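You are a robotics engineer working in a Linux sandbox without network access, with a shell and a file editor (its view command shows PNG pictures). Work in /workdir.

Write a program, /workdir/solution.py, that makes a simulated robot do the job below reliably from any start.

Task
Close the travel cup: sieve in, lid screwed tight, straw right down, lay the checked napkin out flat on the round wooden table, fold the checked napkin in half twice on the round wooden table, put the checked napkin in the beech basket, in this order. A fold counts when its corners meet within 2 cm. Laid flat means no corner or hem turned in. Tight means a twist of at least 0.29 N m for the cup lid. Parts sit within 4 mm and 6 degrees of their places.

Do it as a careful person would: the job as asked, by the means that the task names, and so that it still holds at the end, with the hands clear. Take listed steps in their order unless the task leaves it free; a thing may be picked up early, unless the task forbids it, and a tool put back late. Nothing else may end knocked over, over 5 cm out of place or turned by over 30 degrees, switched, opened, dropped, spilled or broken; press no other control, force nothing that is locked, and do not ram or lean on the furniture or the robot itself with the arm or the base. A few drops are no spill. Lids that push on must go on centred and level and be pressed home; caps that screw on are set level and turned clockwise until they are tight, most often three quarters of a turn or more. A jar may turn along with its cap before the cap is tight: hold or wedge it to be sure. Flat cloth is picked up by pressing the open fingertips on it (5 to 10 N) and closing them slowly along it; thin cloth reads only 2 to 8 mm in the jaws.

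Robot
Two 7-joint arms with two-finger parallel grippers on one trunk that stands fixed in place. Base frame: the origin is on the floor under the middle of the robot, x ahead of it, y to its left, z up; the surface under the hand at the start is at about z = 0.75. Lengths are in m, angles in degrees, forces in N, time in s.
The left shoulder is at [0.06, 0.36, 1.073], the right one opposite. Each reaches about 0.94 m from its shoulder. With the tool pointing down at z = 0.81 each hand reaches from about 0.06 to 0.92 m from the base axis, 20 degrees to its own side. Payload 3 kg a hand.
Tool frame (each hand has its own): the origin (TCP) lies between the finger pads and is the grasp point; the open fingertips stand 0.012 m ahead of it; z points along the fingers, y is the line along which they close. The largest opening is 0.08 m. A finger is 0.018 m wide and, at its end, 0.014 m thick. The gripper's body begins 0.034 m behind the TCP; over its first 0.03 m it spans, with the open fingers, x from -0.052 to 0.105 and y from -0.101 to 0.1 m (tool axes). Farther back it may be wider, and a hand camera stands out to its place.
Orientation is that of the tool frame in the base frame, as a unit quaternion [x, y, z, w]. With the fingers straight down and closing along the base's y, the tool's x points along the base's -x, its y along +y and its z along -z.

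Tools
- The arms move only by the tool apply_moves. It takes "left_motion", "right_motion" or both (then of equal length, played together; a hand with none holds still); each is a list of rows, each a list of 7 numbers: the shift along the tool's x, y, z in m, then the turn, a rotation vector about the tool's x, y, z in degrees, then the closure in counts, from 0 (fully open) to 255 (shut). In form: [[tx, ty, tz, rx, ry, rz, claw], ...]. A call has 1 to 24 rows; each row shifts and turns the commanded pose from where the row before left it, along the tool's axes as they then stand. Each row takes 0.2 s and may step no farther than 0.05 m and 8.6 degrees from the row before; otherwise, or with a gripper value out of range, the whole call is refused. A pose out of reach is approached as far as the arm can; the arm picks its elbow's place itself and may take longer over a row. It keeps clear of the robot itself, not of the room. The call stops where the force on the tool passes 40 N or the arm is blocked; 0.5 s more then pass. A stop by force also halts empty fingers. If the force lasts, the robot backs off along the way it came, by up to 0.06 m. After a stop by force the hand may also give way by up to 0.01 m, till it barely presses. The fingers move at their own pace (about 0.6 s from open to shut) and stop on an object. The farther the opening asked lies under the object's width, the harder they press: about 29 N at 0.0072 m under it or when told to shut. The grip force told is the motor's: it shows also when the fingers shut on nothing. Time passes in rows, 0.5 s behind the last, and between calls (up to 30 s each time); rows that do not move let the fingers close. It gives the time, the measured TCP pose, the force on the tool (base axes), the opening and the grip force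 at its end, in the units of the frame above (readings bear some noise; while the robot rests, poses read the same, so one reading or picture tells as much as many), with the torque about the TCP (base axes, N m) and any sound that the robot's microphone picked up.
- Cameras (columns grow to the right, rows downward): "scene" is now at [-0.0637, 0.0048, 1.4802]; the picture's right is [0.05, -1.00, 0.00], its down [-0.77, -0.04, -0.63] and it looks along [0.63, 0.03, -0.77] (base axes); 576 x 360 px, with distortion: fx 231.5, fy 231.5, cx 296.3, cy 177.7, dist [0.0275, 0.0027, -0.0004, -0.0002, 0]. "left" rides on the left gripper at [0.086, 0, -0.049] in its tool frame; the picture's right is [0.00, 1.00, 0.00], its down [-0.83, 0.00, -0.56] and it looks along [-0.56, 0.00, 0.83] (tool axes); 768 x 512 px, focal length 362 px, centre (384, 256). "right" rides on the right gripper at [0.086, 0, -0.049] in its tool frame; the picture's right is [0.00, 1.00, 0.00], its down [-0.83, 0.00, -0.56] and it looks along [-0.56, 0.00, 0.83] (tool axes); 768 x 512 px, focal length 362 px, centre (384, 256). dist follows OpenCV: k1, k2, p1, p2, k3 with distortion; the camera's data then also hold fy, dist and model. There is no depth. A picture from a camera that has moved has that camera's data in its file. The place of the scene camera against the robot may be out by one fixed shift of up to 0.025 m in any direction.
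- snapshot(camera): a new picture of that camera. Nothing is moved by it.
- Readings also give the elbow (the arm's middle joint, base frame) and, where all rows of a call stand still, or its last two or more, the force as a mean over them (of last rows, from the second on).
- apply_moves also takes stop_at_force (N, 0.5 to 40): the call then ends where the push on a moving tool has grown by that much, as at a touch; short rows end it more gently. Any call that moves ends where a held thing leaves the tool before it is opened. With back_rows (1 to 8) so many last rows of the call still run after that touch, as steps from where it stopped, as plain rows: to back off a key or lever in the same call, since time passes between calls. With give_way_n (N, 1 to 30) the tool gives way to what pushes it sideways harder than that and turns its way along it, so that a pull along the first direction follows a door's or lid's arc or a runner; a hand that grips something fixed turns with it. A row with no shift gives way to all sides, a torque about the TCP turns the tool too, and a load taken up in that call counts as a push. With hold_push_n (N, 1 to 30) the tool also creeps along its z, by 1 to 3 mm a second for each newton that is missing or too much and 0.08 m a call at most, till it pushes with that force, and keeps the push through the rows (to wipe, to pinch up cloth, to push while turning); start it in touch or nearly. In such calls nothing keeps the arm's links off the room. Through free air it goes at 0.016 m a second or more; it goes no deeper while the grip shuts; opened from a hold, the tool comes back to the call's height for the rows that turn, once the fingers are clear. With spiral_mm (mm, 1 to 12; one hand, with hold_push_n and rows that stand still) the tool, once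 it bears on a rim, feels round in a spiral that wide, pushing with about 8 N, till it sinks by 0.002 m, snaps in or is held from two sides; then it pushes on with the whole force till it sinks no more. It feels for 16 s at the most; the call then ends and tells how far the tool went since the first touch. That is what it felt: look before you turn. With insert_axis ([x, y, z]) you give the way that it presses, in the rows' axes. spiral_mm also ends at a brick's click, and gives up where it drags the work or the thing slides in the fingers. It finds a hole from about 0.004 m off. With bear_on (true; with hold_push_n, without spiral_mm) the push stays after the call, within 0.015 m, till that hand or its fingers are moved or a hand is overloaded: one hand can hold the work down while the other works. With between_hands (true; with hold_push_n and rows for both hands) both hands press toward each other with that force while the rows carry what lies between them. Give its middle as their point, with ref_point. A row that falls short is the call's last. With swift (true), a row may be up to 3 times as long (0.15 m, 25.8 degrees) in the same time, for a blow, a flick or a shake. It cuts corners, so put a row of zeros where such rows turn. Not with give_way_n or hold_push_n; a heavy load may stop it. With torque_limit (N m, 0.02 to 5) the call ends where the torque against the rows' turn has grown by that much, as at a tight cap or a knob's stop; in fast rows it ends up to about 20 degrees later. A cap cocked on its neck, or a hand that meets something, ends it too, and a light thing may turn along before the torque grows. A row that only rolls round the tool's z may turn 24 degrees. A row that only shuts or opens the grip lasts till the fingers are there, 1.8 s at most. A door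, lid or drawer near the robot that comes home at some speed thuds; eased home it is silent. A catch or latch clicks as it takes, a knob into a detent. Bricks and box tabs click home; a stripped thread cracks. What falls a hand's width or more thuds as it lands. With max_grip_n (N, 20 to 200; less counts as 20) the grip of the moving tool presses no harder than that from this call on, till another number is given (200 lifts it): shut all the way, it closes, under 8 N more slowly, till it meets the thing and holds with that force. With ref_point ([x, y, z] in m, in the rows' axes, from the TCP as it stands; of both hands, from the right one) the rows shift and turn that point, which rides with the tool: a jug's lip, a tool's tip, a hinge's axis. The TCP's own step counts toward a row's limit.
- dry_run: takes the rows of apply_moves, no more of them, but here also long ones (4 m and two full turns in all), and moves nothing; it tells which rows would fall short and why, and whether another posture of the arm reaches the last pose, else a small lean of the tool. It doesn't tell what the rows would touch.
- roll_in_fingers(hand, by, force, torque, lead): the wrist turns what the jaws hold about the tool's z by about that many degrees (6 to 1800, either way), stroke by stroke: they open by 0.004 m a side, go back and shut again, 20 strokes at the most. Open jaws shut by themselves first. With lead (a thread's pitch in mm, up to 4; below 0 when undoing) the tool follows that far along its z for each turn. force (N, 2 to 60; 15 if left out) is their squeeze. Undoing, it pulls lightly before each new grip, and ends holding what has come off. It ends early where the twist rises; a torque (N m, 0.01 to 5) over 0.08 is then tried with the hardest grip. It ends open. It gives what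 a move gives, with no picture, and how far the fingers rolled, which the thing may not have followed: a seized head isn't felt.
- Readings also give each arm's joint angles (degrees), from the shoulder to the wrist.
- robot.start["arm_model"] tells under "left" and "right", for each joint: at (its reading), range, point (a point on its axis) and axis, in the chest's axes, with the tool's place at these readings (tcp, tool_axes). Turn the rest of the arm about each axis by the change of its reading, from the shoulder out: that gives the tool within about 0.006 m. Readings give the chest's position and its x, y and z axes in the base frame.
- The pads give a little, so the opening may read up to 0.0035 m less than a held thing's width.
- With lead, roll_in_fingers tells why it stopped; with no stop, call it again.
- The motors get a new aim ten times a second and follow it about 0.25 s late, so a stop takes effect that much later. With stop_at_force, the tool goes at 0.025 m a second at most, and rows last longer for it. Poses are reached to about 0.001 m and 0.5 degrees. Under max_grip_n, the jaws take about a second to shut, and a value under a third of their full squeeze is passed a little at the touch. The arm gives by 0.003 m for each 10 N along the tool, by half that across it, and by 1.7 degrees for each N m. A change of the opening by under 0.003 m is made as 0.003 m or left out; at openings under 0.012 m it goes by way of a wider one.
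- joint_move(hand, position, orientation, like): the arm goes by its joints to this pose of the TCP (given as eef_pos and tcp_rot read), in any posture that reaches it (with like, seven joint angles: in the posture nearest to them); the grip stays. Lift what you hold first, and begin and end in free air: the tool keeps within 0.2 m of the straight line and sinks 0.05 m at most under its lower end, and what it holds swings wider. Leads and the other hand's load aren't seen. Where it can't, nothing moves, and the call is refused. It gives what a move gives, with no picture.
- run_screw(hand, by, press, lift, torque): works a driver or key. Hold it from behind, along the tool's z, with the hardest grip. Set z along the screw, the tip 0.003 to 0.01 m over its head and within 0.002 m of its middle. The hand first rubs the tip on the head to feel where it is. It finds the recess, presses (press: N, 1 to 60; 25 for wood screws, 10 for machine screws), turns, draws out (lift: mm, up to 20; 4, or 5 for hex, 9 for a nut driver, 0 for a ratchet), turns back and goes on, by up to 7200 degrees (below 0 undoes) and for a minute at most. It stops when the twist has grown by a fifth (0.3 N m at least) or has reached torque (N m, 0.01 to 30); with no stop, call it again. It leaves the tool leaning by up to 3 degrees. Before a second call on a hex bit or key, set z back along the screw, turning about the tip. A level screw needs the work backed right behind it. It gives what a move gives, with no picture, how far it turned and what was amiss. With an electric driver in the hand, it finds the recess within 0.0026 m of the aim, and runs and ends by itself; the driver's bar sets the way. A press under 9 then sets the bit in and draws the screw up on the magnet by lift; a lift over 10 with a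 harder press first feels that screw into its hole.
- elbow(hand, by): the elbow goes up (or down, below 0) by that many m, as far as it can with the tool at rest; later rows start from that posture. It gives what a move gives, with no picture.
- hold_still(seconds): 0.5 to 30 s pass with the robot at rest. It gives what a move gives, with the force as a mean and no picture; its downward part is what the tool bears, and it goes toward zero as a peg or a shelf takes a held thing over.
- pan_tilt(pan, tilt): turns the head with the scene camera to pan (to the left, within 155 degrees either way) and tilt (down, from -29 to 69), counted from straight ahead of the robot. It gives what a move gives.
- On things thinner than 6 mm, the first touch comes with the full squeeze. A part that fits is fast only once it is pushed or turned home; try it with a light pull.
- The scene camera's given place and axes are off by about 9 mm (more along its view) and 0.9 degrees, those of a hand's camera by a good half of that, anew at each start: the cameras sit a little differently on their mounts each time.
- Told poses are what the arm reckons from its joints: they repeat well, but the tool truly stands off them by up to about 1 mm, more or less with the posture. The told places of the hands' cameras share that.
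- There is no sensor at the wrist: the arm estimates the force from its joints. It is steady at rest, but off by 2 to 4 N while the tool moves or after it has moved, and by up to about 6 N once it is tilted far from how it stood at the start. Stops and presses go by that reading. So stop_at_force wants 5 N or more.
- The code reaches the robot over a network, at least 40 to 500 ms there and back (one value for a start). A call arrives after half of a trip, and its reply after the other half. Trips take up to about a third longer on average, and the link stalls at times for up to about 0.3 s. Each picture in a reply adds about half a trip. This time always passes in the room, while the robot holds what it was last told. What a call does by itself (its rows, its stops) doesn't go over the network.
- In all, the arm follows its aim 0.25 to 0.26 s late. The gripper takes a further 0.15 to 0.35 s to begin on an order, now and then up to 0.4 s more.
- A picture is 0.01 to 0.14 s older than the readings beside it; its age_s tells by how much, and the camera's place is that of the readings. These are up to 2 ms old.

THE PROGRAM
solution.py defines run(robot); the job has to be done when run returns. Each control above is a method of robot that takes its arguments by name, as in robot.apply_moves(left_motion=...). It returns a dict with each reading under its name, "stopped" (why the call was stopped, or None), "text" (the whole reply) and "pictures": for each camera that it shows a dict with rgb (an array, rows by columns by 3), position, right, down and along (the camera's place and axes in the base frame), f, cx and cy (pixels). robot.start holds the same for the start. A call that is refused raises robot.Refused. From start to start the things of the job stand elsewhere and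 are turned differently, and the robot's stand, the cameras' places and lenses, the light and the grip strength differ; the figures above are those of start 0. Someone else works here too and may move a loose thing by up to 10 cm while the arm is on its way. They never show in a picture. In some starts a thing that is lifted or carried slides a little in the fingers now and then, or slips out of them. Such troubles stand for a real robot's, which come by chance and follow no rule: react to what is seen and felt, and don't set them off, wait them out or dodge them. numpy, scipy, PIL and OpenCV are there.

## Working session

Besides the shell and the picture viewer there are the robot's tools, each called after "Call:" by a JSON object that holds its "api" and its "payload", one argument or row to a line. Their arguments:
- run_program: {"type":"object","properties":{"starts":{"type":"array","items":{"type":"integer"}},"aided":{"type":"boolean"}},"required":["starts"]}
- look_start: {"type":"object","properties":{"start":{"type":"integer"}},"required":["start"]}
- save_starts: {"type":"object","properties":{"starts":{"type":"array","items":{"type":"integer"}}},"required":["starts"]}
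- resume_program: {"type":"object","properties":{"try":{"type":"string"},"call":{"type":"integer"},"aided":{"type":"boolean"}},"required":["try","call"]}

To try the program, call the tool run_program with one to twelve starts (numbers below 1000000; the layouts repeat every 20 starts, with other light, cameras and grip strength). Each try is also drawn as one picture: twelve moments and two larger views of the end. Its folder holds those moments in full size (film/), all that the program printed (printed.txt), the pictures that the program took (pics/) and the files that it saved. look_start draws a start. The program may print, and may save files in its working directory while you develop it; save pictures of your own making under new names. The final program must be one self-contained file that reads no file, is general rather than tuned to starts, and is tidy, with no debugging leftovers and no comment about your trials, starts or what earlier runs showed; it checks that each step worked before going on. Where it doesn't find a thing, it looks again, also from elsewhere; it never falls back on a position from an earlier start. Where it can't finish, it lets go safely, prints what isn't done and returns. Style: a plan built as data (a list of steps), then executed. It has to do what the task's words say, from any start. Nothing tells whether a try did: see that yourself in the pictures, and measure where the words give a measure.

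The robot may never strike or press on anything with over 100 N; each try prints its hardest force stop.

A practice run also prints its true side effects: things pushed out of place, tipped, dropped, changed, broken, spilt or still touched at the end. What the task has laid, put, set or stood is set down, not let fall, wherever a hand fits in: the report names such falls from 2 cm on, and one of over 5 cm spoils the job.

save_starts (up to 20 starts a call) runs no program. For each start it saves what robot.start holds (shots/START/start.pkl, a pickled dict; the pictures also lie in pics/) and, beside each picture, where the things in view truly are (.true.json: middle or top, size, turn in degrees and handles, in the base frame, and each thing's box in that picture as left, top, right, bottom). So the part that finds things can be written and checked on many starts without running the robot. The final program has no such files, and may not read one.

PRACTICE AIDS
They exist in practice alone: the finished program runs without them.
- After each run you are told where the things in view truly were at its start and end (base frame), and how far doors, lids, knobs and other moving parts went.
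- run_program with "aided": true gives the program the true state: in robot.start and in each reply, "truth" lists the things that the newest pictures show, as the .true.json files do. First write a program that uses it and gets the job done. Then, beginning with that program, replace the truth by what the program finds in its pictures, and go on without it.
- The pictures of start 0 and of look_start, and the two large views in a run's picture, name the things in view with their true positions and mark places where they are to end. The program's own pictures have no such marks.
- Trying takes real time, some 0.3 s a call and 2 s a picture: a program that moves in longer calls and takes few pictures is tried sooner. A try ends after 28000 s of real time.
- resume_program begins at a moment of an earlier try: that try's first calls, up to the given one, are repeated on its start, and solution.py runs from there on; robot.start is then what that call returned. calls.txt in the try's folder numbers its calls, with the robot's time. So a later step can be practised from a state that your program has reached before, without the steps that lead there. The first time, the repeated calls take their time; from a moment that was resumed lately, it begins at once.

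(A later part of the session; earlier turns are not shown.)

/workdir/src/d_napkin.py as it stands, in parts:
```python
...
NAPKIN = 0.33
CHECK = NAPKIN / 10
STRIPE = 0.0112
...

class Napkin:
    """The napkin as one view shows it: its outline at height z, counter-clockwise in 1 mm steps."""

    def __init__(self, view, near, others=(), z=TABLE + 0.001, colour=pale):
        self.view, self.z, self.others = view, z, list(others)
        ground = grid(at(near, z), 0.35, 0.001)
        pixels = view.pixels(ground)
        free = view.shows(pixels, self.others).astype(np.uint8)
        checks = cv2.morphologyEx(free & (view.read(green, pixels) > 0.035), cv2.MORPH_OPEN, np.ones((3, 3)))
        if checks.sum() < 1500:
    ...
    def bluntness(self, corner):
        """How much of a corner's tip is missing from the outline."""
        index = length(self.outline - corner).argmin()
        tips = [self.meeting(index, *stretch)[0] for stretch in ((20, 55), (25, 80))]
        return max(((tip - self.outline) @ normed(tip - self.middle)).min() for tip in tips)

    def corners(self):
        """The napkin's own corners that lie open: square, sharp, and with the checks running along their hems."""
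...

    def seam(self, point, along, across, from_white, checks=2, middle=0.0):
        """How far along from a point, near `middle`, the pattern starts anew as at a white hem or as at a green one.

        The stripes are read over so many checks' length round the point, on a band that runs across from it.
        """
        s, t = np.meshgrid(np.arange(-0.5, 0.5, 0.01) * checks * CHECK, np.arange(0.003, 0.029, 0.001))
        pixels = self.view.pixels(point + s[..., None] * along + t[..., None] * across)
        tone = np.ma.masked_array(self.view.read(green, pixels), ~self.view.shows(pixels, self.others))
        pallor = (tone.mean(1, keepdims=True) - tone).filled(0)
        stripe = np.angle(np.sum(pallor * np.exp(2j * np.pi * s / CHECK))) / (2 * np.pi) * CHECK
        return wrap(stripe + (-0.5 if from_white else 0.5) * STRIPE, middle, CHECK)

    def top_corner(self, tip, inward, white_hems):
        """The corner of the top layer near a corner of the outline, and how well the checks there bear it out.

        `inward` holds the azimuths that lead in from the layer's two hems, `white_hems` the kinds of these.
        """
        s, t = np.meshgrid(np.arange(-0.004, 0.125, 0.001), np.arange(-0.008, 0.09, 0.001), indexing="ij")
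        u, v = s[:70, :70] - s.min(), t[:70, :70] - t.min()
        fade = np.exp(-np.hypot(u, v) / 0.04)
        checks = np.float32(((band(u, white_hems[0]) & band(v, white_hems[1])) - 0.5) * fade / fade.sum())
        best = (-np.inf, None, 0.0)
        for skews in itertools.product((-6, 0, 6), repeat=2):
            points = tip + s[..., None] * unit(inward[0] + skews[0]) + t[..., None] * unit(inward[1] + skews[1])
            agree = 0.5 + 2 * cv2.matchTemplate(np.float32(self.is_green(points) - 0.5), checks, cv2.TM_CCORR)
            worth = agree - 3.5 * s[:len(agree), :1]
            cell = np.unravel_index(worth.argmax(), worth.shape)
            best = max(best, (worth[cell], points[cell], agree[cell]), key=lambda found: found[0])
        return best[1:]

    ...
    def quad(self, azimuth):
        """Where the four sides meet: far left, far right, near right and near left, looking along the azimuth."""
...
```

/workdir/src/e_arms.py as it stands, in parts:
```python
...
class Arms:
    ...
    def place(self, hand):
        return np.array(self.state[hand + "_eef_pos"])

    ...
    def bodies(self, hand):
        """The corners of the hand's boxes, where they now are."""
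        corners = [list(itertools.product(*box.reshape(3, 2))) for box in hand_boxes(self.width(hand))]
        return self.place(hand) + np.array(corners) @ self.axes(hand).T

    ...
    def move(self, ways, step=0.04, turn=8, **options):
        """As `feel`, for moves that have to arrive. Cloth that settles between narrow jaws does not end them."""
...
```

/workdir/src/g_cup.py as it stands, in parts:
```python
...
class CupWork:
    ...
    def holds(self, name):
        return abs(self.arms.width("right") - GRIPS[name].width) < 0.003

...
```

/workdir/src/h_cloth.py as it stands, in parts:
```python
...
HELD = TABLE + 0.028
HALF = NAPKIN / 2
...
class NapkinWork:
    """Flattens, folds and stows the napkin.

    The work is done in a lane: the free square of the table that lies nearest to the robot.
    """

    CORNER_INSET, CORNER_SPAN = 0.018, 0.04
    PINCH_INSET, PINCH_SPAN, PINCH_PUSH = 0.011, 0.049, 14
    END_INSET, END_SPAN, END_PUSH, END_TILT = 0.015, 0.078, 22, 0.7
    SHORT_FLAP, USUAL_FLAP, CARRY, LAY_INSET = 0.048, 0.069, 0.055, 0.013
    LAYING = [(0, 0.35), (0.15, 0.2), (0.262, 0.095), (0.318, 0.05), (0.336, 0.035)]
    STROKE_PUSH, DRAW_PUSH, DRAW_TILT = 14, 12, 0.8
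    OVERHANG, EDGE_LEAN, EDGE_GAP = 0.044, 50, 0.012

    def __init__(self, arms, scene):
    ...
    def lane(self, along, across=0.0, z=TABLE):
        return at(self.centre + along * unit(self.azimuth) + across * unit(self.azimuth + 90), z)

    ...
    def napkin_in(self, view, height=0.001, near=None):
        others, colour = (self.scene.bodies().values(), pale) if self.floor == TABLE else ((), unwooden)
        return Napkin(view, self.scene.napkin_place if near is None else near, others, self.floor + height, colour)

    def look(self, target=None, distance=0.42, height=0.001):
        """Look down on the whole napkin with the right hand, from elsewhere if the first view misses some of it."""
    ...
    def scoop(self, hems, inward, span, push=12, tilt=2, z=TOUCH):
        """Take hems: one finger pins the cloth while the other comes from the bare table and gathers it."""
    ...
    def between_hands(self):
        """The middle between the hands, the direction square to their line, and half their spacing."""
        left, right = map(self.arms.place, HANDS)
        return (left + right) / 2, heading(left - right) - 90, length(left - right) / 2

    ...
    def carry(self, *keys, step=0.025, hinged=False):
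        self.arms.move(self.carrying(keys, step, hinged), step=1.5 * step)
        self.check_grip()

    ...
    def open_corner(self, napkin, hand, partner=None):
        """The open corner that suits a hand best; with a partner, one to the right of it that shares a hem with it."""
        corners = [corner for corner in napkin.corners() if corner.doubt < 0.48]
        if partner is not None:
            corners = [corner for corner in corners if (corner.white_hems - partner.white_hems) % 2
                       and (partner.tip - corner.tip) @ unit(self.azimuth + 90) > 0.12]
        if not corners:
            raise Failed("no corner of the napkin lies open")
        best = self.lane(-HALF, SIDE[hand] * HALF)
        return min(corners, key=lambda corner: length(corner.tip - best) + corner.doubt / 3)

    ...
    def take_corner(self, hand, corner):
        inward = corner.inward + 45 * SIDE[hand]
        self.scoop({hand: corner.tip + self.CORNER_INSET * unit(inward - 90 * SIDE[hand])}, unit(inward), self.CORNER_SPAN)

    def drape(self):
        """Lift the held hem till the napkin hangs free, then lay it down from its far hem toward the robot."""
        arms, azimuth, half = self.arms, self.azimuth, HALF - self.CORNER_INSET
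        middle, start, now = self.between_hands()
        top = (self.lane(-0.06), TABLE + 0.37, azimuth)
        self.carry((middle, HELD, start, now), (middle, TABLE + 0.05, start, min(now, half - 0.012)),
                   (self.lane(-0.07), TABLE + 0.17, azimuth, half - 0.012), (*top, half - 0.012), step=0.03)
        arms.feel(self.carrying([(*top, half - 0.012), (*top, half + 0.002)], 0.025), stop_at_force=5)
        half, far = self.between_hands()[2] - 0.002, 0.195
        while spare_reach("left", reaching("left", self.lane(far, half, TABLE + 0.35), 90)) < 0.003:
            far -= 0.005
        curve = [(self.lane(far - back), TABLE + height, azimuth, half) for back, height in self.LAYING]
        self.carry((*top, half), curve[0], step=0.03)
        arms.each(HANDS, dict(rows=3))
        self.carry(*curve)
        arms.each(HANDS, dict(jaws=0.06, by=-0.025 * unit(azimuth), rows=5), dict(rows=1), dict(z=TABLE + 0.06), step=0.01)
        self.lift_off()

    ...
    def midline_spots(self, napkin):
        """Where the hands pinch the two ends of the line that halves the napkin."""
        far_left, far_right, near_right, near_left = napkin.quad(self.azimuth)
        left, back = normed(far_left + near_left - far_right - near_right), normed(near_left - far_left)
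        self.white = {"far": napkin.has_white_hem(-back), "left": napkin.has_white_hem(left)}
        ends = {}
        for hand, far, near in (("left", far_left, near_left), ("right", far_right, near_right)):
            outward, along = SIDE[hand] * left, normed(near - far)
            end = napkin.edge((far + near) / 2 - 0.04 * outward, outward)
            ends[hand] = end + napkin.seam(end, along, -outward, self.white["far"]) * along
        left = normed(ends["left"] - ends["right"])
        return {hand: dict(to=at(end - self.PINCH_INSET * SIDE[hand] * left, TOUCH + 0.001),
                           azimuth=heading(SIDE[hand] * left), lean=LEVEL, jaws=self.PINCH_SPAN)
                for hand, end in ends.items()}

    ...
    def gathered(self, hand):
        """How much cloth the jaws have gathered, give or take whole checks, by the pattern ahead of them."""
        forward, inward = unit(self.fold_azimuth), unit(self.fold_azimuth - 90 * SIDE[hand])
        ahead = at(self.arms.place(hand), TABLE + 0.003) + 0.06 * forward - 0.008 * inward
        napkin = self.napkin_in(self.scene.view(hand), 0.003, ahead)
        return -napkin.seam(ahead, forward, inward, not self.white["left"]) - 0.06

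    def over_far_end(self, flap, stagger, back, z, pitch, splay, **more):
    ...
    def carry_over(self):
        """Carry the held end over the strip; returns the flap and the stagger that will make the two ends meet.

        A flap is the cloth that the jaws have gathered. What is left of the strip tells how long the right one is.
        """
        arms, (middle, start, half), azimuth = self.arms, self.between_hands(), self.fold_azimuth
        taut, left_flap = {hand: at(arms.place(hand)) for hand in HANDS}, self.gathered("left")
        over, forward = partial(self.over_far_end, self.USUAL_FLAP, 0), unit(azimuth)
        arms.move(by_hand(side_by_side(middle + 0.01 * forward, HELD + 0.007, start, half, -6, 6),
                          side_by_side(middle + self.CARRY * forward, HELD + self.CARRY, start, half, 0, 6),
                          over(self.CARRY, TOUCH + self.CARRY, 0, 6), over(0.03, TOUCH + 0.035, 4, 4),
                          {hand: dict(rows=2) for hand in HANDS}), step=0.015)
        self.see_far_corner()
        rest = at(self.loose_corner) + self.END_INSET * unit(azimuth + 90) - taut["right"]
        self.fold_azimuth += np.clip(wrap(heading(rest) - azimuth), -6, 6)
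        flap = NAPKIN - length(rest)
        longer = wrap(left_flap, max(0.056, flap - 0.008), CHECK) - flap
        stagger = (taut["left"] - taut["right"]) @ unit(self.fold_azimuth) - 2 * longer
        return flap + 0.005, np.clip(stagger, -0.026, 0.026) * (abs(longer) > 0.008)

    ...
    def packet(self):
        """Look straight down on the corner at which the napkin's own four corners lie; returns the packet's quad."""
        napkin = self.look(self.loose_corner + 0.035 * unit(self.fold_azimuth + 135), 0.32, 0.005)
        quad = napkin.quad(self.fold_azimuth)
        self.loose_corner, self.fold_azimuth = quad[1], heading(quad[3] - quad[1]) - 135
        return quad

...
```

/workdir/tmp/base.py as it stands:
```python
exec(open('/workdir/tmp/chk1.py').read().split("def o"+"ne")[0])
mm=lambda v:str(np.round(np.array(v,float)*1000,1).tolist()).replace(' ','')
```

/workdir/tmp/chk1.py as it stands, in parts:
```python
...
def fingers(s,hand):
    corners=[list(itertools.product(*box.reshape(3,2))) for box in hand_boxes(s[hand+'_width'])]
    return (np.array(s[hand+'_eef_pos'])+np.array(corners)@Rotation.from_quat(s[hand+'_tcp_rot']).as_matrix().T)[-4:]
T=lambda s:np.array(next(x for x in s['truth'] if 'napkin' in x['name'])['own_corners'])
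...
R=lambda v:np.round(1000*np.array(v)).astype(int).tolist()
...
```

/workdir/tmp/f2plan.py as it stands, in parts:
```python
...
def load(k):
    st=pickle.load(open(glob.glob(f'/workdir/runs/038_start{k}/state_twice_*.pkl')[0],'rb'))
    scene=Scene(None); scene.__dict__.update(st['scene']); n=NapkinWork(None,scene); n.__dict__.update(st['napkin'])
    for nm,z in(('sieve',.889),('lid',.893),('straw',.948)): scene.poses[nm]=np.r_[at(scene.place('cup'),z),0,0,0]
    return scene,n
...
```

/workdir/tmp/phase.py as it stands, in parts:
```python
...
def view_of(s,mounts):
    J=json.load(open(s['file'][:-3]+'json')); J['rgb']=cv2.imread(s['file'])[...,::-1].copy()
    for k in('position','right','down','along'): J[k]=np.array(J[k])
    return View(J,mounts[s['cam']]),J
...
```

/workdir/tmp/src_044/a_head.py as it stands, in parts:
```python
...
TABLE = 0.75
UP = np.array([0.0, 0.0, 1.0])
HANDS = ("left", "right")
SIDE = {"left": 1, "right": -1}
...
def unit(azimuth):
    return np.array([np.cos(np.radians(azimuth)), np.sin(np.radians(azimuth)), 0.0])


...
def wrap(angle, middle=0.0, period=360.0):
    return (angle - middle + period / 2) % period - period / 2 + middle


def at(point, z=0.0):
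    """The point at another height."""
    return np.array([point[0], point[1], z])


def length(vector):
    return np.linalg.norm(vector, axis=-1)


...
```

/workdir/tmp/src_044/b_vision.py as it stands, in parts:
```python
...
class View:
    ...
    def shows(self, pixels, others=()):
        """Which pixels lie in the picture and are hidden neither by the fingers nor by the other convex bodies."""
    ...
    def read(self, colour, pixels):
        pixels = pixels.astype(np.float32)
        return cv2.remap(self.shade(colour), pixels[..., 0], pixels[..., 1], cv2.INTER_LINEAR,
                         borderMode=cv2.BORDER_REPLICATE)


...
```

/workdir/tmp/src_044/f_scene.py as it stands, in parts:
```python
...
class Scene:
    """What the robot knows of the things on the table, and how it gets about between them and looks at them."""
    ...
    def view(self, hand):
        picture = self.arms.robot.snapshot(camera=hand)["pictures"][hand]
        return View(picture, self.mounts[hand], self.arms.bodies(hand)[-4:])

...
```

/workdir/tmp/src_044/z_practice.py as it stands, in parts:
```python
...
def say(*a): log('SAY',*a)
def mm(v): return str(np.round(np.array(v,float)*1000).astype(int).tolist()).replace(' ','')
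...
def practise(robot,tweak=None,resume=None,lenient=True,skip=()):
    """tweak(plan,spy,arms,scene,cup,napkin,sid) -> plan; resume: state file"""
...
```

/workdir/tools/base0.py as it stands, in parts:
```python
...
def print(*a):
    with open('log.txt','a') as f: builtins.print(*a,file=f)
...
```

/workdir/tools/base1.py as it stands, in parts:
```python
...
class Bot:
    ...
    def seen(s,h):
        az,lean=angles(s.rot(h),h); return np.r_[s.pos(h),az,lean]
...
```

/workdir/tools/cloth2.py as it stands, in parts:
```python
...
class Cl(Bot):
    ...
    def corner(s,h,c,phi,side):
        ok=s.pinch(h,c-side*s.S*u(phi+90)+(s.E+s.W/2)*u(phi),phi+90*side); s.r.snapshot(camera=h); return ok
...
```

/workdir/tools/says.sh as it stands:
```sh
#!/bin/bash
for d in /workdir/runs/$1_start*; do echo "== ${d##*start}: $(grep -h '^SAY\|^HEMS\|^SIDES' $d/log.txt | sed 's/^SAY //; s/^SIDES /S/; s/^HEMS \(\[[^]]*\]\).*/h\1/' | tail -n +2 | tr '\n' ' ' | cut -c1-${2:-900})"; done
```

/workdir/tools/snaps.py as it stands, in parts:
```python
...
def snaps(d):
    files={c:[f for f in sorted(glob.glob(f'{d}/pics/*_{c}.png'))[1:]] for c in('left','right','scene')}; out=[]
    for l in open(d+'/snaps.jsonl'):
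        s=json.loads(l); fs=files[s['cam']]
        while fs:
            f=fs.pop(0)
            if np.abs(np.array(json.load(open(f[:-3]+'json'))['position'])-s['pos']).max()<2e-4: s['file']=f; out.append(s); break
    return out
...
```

View /workdir/tmp/m.png

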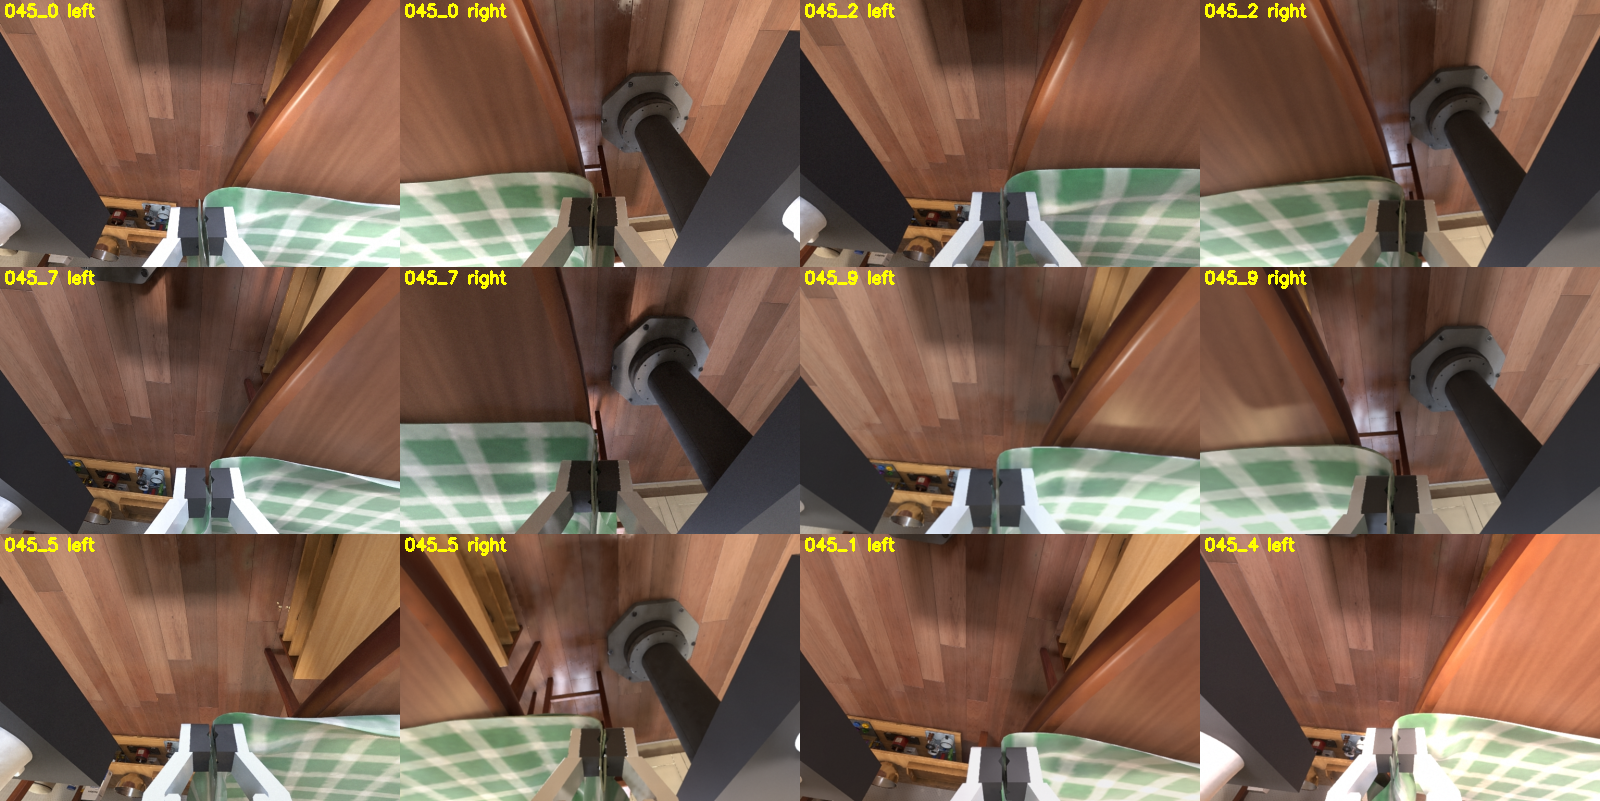

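```bash
cd /workdir; python3 tmp/top.py 045 4 0.24 0:is_packet@0 2:is_packet@0 5:is_packet@0 7:is_packet@0 9:is_packet@0 10:is_packet@0 0:is_stowed@0 9:is_stowed@0;  python3 - <<'E'
exec(open('/workdir/tmp/base.py').read())
for k in(0,2,5,7,9,10,15):
    d=f'/workdir/runs/045_start{k}'; S=snaps(d)
    print(k,[ (s['cam'][0],s['tag'][:14]) for s in S if 'packet' in s['tag'] or 'stow' in s['tag']][:3], [R(s['right_eef_pos']) for s in S if 'packet' in s['tag']][:2])
d='/workdir/runs/045_start15'; S=snaps(d); s=[s for s in S if 'flatten' in s['tag']][-1]
st=pickle.load(open(sorted(glob.glob(d+'/state_flat*'))[0],'rb')); sc=Scene(None); sc.__dict__.update(st['scene']); v,J=view_of(s,sc.mounts); v.fingers=list(fingers(s,'right')); n=Napkin(v,T(s).mean(0),sc.bodies().values())
for c in n.corners(): print(R(c.tip),round(c.inward),c.white_hems,round(c.doubt,2))
print(R(T(s)))
E
```

```text
0 [('r', 'look<packet<is'), ('r', 'look<packet<is'), ('r', 'look<packet<pa')] [[618, -410, 990], [559, -352, 1045]]
2 [('r', 'look<packet<is'), ('r', 'look<packet<is'), ('r', 'look<packet<pa')] [[643, -395, 990], [583, -347, 1045]]
5 [('r', 'look<packet<is'), ('r', 'look<packet<is'), ('r', 'look<packet<pa')] [[639, -404, 989], [577, -352, 1045]]
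7 [('r', 'look<packet<is'), ('r', 'look<packet<is'), ('r', 'look<packet<pa')] [[704, -335, 990], [654, -268, 1045]]
9 [('r', 'look<packet<is'), ('r', 'look<packet<is'), ('r', 'look<packet<pa')] [[672, -365, 989], [615, -302, 1044]]
10 [('r', 'look<packet<is'), ('r', 'look<packet<pa'), ('r', 'look<packet<pa')] [[733, -286, 992], [731, -288, 992]]
15 [] []
[748, -406, 751] 129 1 0.14
[531, -227, 751] -76 1 0.24
[594, -535, 751] 96 0 0.33
[496, -389, 751] -21 2 0.38
[751, -315, 751] 166 2 0.59
[512, -434, 751] 90 1 0.72
[[749, -325, 752], [747, -406, 751], [594, -531, 760], [530, -232, 752]]
```

View /workdir/tmp/m.png

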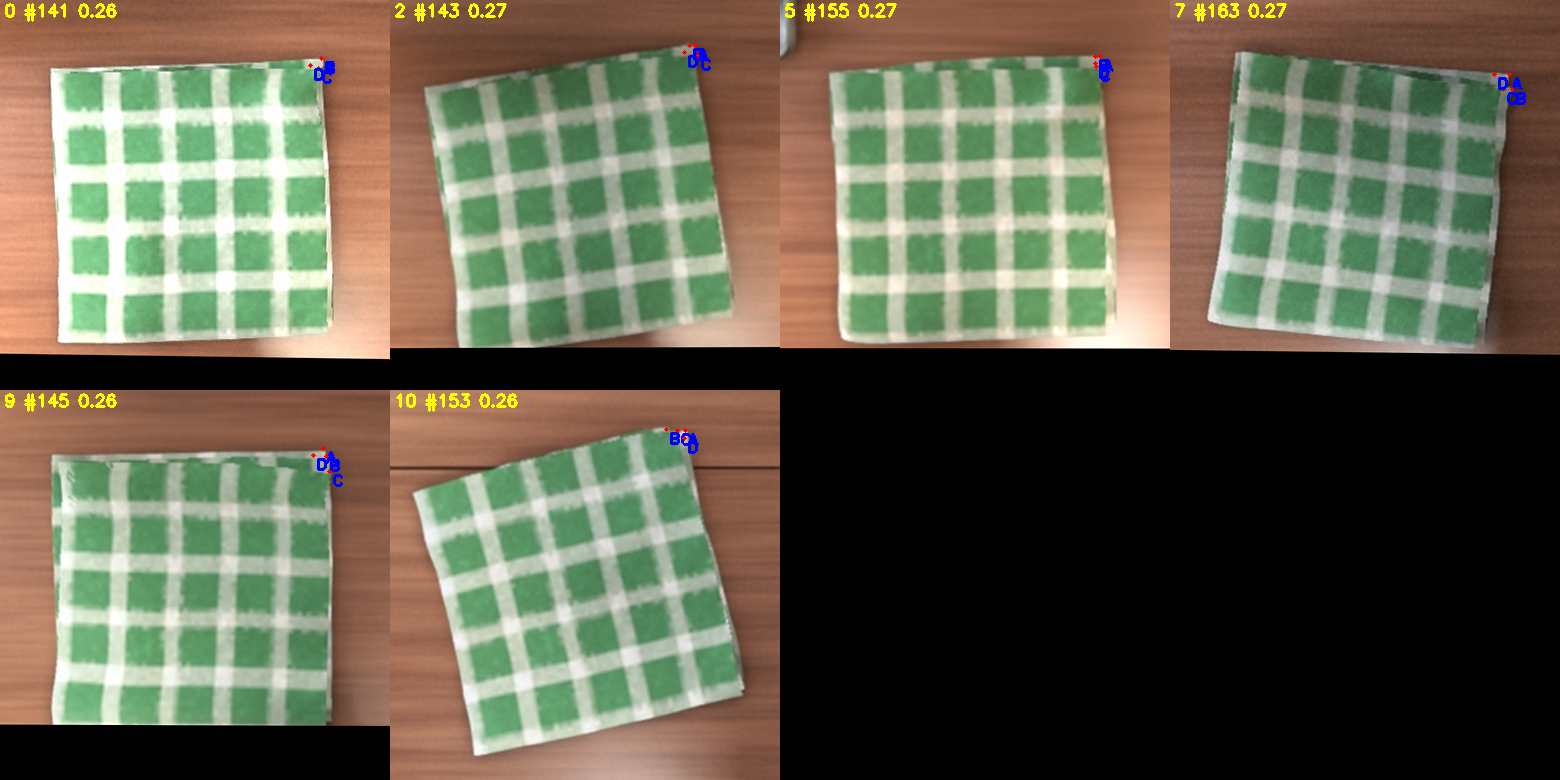

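```bash
cd /workdir; python3 - <<'E'
def edit(f,*pairs):
    s=open(f).read()
    for a,b in pairs:
        assert s.count(a)==1,(f,a,s.count(a)); s=s.replace(a,b)
    open(f,'w').write(s)
s=open('src/d_napkin.py').read(); i=s.index('    def seam(self'); j=s.index('    def top_corner(')
open('src/d_napkin.py','w').write(s[:i]+s[j:])
edit('src/d_napkin.py',('''class Napkin:
''','''def seam(view, point, along, across, from_white, others=()):
    """How far along from a point the pattern starts anew, as at a white hem or as at a green one.

    The stripes are read over two checks' length round the point, on a band that runs across from it.
    """
    s, t = np.meshgrid(np.arange(-1, 1, 0.02) * CHECK, np.arange(0.003, 0.029, 0.001))
    pixels = view.pixels(point + s[..., None] * along + t[..., None] * across)
    tone = np.ma.masked_array(view.read(green, pixels), ~view.shows(pixels, others))
    pallor = (tone.mean(1, keepdims=True) - tone).filled(0)
    stripe = np.angle(np.sum(pallor * np.exp(2j * np.pi * s / CHECK))) / (2 * np.pi) * CHECK
    return wrap(stripe + (-0.5 if from_white else 0.5) * STRIPE, 0, CHECK)


class Napkin:
'''))
edit('src/h_cloth.py',
('napkin.seam(end, along, -outward, self.white["far"]) * along','seam(napkin.view, end, along, -outward, self.white["far"], napkin.others) * along'),
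('''        napkin = self.napkin_in(self.scene.view(hand), 0.003, ahead)
        return -napkin.seam(ahead, forward, inward, not self.white["left"]) - 0.06
''','''        return -seam(self.scene.view(hand), ahead, forward, inward, not self.white["left"]) - 0.06
'''),
('''        A flap is the cloth that the jaws have gathered. What is left of the strip tells how long the right one is.
''','''        A flap is the cloth that the jaws have gathered. What is left of the strip tells how many checks it holds.
'''),
('''        taut, left_flap = {hand: at(arms.place(hand)) for hand in HANDS}, self.gathered("left")
''','''        taut, gathered = {hand: at(arms.place(hand)) for hand in HANDS}, {hand: self.gathered(hand) for hand in HANDS}
'''),
('''        flap = NAPKIN - length(rest)
        longer = wrap(left_flap, max(0.056, flap - 0.008), CHECK) - flap
''','''        flap = (NAPKIN - length(rest) + wrap(gathered["right"], NAPKIN - length(rest), CHECK)) / 2
        longer = wrap(gathered["left"], max(0.058, flap - 0.012), CHECK) - flap
'''),
('return flap + 0.005, np.clip','return flap + 0.001, np.clip'),
('unit(self.azimuth + 90) > 0.12]','unit(self.azimuth + 90) > 0.2]'),
('''        middle, start, now = self.between_hands()
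        top = (self.lane(-0.06), TABLE + 0.37, azimuth)
        self.carry((middle, HELD, start, now), (middle, TABLE + 0.05, start, min(now, half - 0.012)),
''','''        middle, start, now = self.between_hands()
        top, apart = (self.lane(-0.06), TABLE + 0.37, azimuth), min(half - 0.012 - now, 0.02)
        arms.move({hand: [dict(by=0.012 * UP + apart * unit(start + 90 * SIDE[hand]))] for hand in HANDS})
        self.carry((middle, HELD + 0.012, start, now + apart), (middle, TABLE + 0.055, start, now + apart),
'''),
('''        """Look straight down on the corner at which the napkin's own four corners lie; returns the packet's quad."""
        napkin = self.look(self.loose_corner + 0.035 * unit(self.fold_azimuth + 135), 0.32, 0.005)
''','''        """Look down on the napkin folded twice; returns its quad, with its own four corners at the second place."""
        napkin = self.look(self.loose_corner + 0.1 * unit(self.fold_azimuth + 135), 0.36, 0.005)
'''),
('CORNER_INSET, CORNER_SPAN = 0.018, 0.04','CORNER_INSETS, CORNER_SPAN = {"left": 0.018, "right": 0.018}, 0.04'),
('''        self.scoop({hand: corner.tip + self.CORNER_INSET * unit(inward - 90 * SIDE[hand])}, unit(inward), self.CORNER_SPAN)
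''','''        hem = corner.tip + self.CORNER_INSETS[hand] * unit(inward - 90 * SIDE[hand])
        self.scoop({hand: hem}, unit(inward), self.CORNER_SPAN)
'''),
('''        arms, azimuth, half = self.arms, self.azimuth, HALF - self.CORNER_INSET
''','''        arms, azimuth, (left, right) = self.arms, self.azimuth, map(self.CORNER_INSETS.get, HANDS)
        half, across = HALF - (left + right) / 2, (right - left) / 2
'''),
('self.lane(far, half, TABLE + 0.35)','self.lane(far, across + half, TABLE + 0.35)'),
('curve = [(self.lane(far - back), TABLE','curve = [(self.lane(far - back, across), TABLE'),
)
E
cat > tmp/common.py <<'E'

def virtual(scene):
    ob=scene.obstacles
    def obstacles(*but):
        keep=dict(scene.poses); real=ob(*but)
        if 'cup' not in keep: return real
        for nm,z in(('sieve',.889),('lid',.893),('straw',.948)): scene.poses[nm]=np.r_[at(scene.place('cup'),z),0,0,0]
        both=np.vstack([ob(*but),real[real[:,2]>.9]]); scene.poses.update(keep); return both
    scene.obstacles=obstacles; scene.watch=lambda *a:None
def instrument(n,spy,arms):
    co,sf,ga,fl=n.carry_over,n.see_far_corner,n.gathered,n.is_flat
    def gathered(h): g=ga(h); say(h[0],mm([wrap(g,.058,CHECK)])); return g
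    def carry_over():
        az=n.fold_azimuth; r=co(); say('flap,stag',mm(r),'psi',round(n.fold_azimuth-az,1)); return r
    def see():
        sf(); f=unit(n.fold_azimuth); v=n.loose_corner-arms.place('right'); say('d',mm([v@f,v@np.cross(UP,f)]))
    def flat():
        ok=fl(); say('BL',mm([n.seen.bluntness(c) for c in n.seen.quad(n.azimuth)]),n.seen.checks); return ok
    n.carry_over,n.see_far_corner,n.gathered,n.is_flat=carry_over,see,gathered,flat
E
cat tmp/common.py - > tmp/x46.py <<'E'
def tweak(plan,spy,arms,scene,cup,n,sid):
    virtual(scene); instrument(n,spy,arms); n.CORNER_INSETS={'left':.04,'right':.018}
    return [s._replace(tries=3) for s in plan if any(k in s.name for k in('flat','once'))]
SKIP=()
def run(robot): practise(robot,tweak,resume='/workdir/runs/042_start6/state_once_71.pkl',lenient=False,skip=SKIP)
E
ls runs/042_start6/*.pkl runs/042_start3/*.pkl; tools/build.sh tmp/x46.py
```

```text
runs/042_start3/state_basket_144.pkl
runs/042_start3/state_find_0.pkl
runs/042_start3/state_flat_175.pkl
runs/042_start3/state_flat_186.pkl
runs/042_start3/state_flat_231.pkl
runs/042_start3/state_flat_233.pkl
runs/042_start3/state_flat_235.pkl
runs/042_start3/state_flat_237.pkl
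runs/042_start3/state_flat_239.pkl
runs/042_start3/state_flat_241.pkl
runs/042_start3/state_flat_243.pkl
runs/042_start3/state_flat_245.pkl
runs/042_start3/state_flat_30.pkl
runs/042_start3/state_once_71.pkl
runs/042_start3/state_twice_87.pkl
runs/042_start6/state_find_0.pkl
runs/042_start6/state_flat_110.pkl
runs/042_start6/state_flat_121.pkl
runs/042_start6/state_flat_132.pkl
runs/042_start6/state_flat_143.pkl
runs/042_start6/state_flat_154.pkl
runs/042_start6/state_flat_165.pkl
runs/042_start6/state_flat_215.pkl
runs/042_start6/state_flat_252.pkl
runs/042_start6/state_flat_281.pkl
runs/042_start6/state_flat_30.pkl
runs/042_start6/state_flat_99.pkl
runs/042_start6/state_once_71.pkl
2071 solution.py
```

Call:
{"api": "resume_program", "payload": {
  "try": "042_start6",
  "call": 71,
  "aided": true
}}

```text
start 6: the program ran to its end; ended at 261 s after 51 calls; force stops 2, the hardest at 40 N; side effects: none; picture: runs/046_start6/film.png
truly, at the start (base frame, m): travel cup middle [0.611, -0.141, 0.814], turned -90.0 degrees; pip sieve middle [0.708, -0.143, 0.773], turned -90.0 degrees; drinking straw middle [0.711, -0.056, 0.849], turned -90.0 degrees; cup lid middle [0.611, -0.054, 0.774], turned -90.0 degrees; checked napkin middle [0.548, -0.379, 0.767], its own corners [[0.65, -0.32, 0.752], [0.642, -0.41, 0.751], [0.563, -0.534, 0.751], [0.457, -0.339, 0.752]], 32% lying open; round wooden table top [0.833, -0.381, 0.75], turned -90.0 degrees; beech basket inside top [0.651, -0.656, 0.755], turned -90.0 degrees; cup tray middle [0.656, -0.101, 0.772], turned -90.0 degrees
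truly, at the end (base frame, m): travel cup middle [0.611, -0.141, 0.814], turned -90.0 degrees; pip sieve middle [0.708, -0.143, 0.773], turned -90.0 degrees; drinking straw middle [0.711, -0.056, 0.849], turned -90.0 degrees; cup lid middle [0.611, -0.054, 0.774], turned -90.0 degrees; checked napkin middle [0.46, -0.372, 0.752], its own corners [[0.539, -0.201, 0.76], [0.539, -0.534, 0.752], [0.538, -0.54, 0.751], [0.532, -0.206, 0.758]], 51% lying open; round wooden table top [0.833, -0.381, 0.75], turned -90.0 degrees; beech basket inside top [0.651, -0.656, 0.755], turned -90.0 degrees; cup tray middle [0.656, -0.101, 0.772], turned -90.0 degrees; beech basket middle [0.651, -0.656, 0.77], turned -90.0 degrees
```

```bash
cd /workdir && wc -l src/*.py && tools/says.sh 046 200 | tail -40 && python3 tmp/fz2.py 046
```

```text
    87 src/a_head.py
   266 src/b_vision.py
    62 src/c_things.py
   157 src/d_napkin.py
   227 src/e_arms.py
   139 src/f_scene.py
   313 src/g_cup.py
   669 src/h_cloth.py
    57 src/y_plan.py
    70 src/z_practice.py
  2047 total
== 6: FLAT 0.98 [559,-370] F1 [[-7,-5],[-1,-6]] undone 0 t 260 
046_6 top0.767 b[0,-1,2,7] b2[1,0,4,5] b3[-1,0,2,5] miss[2,-1,1,10] zD4 F1[-7,-5]
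```

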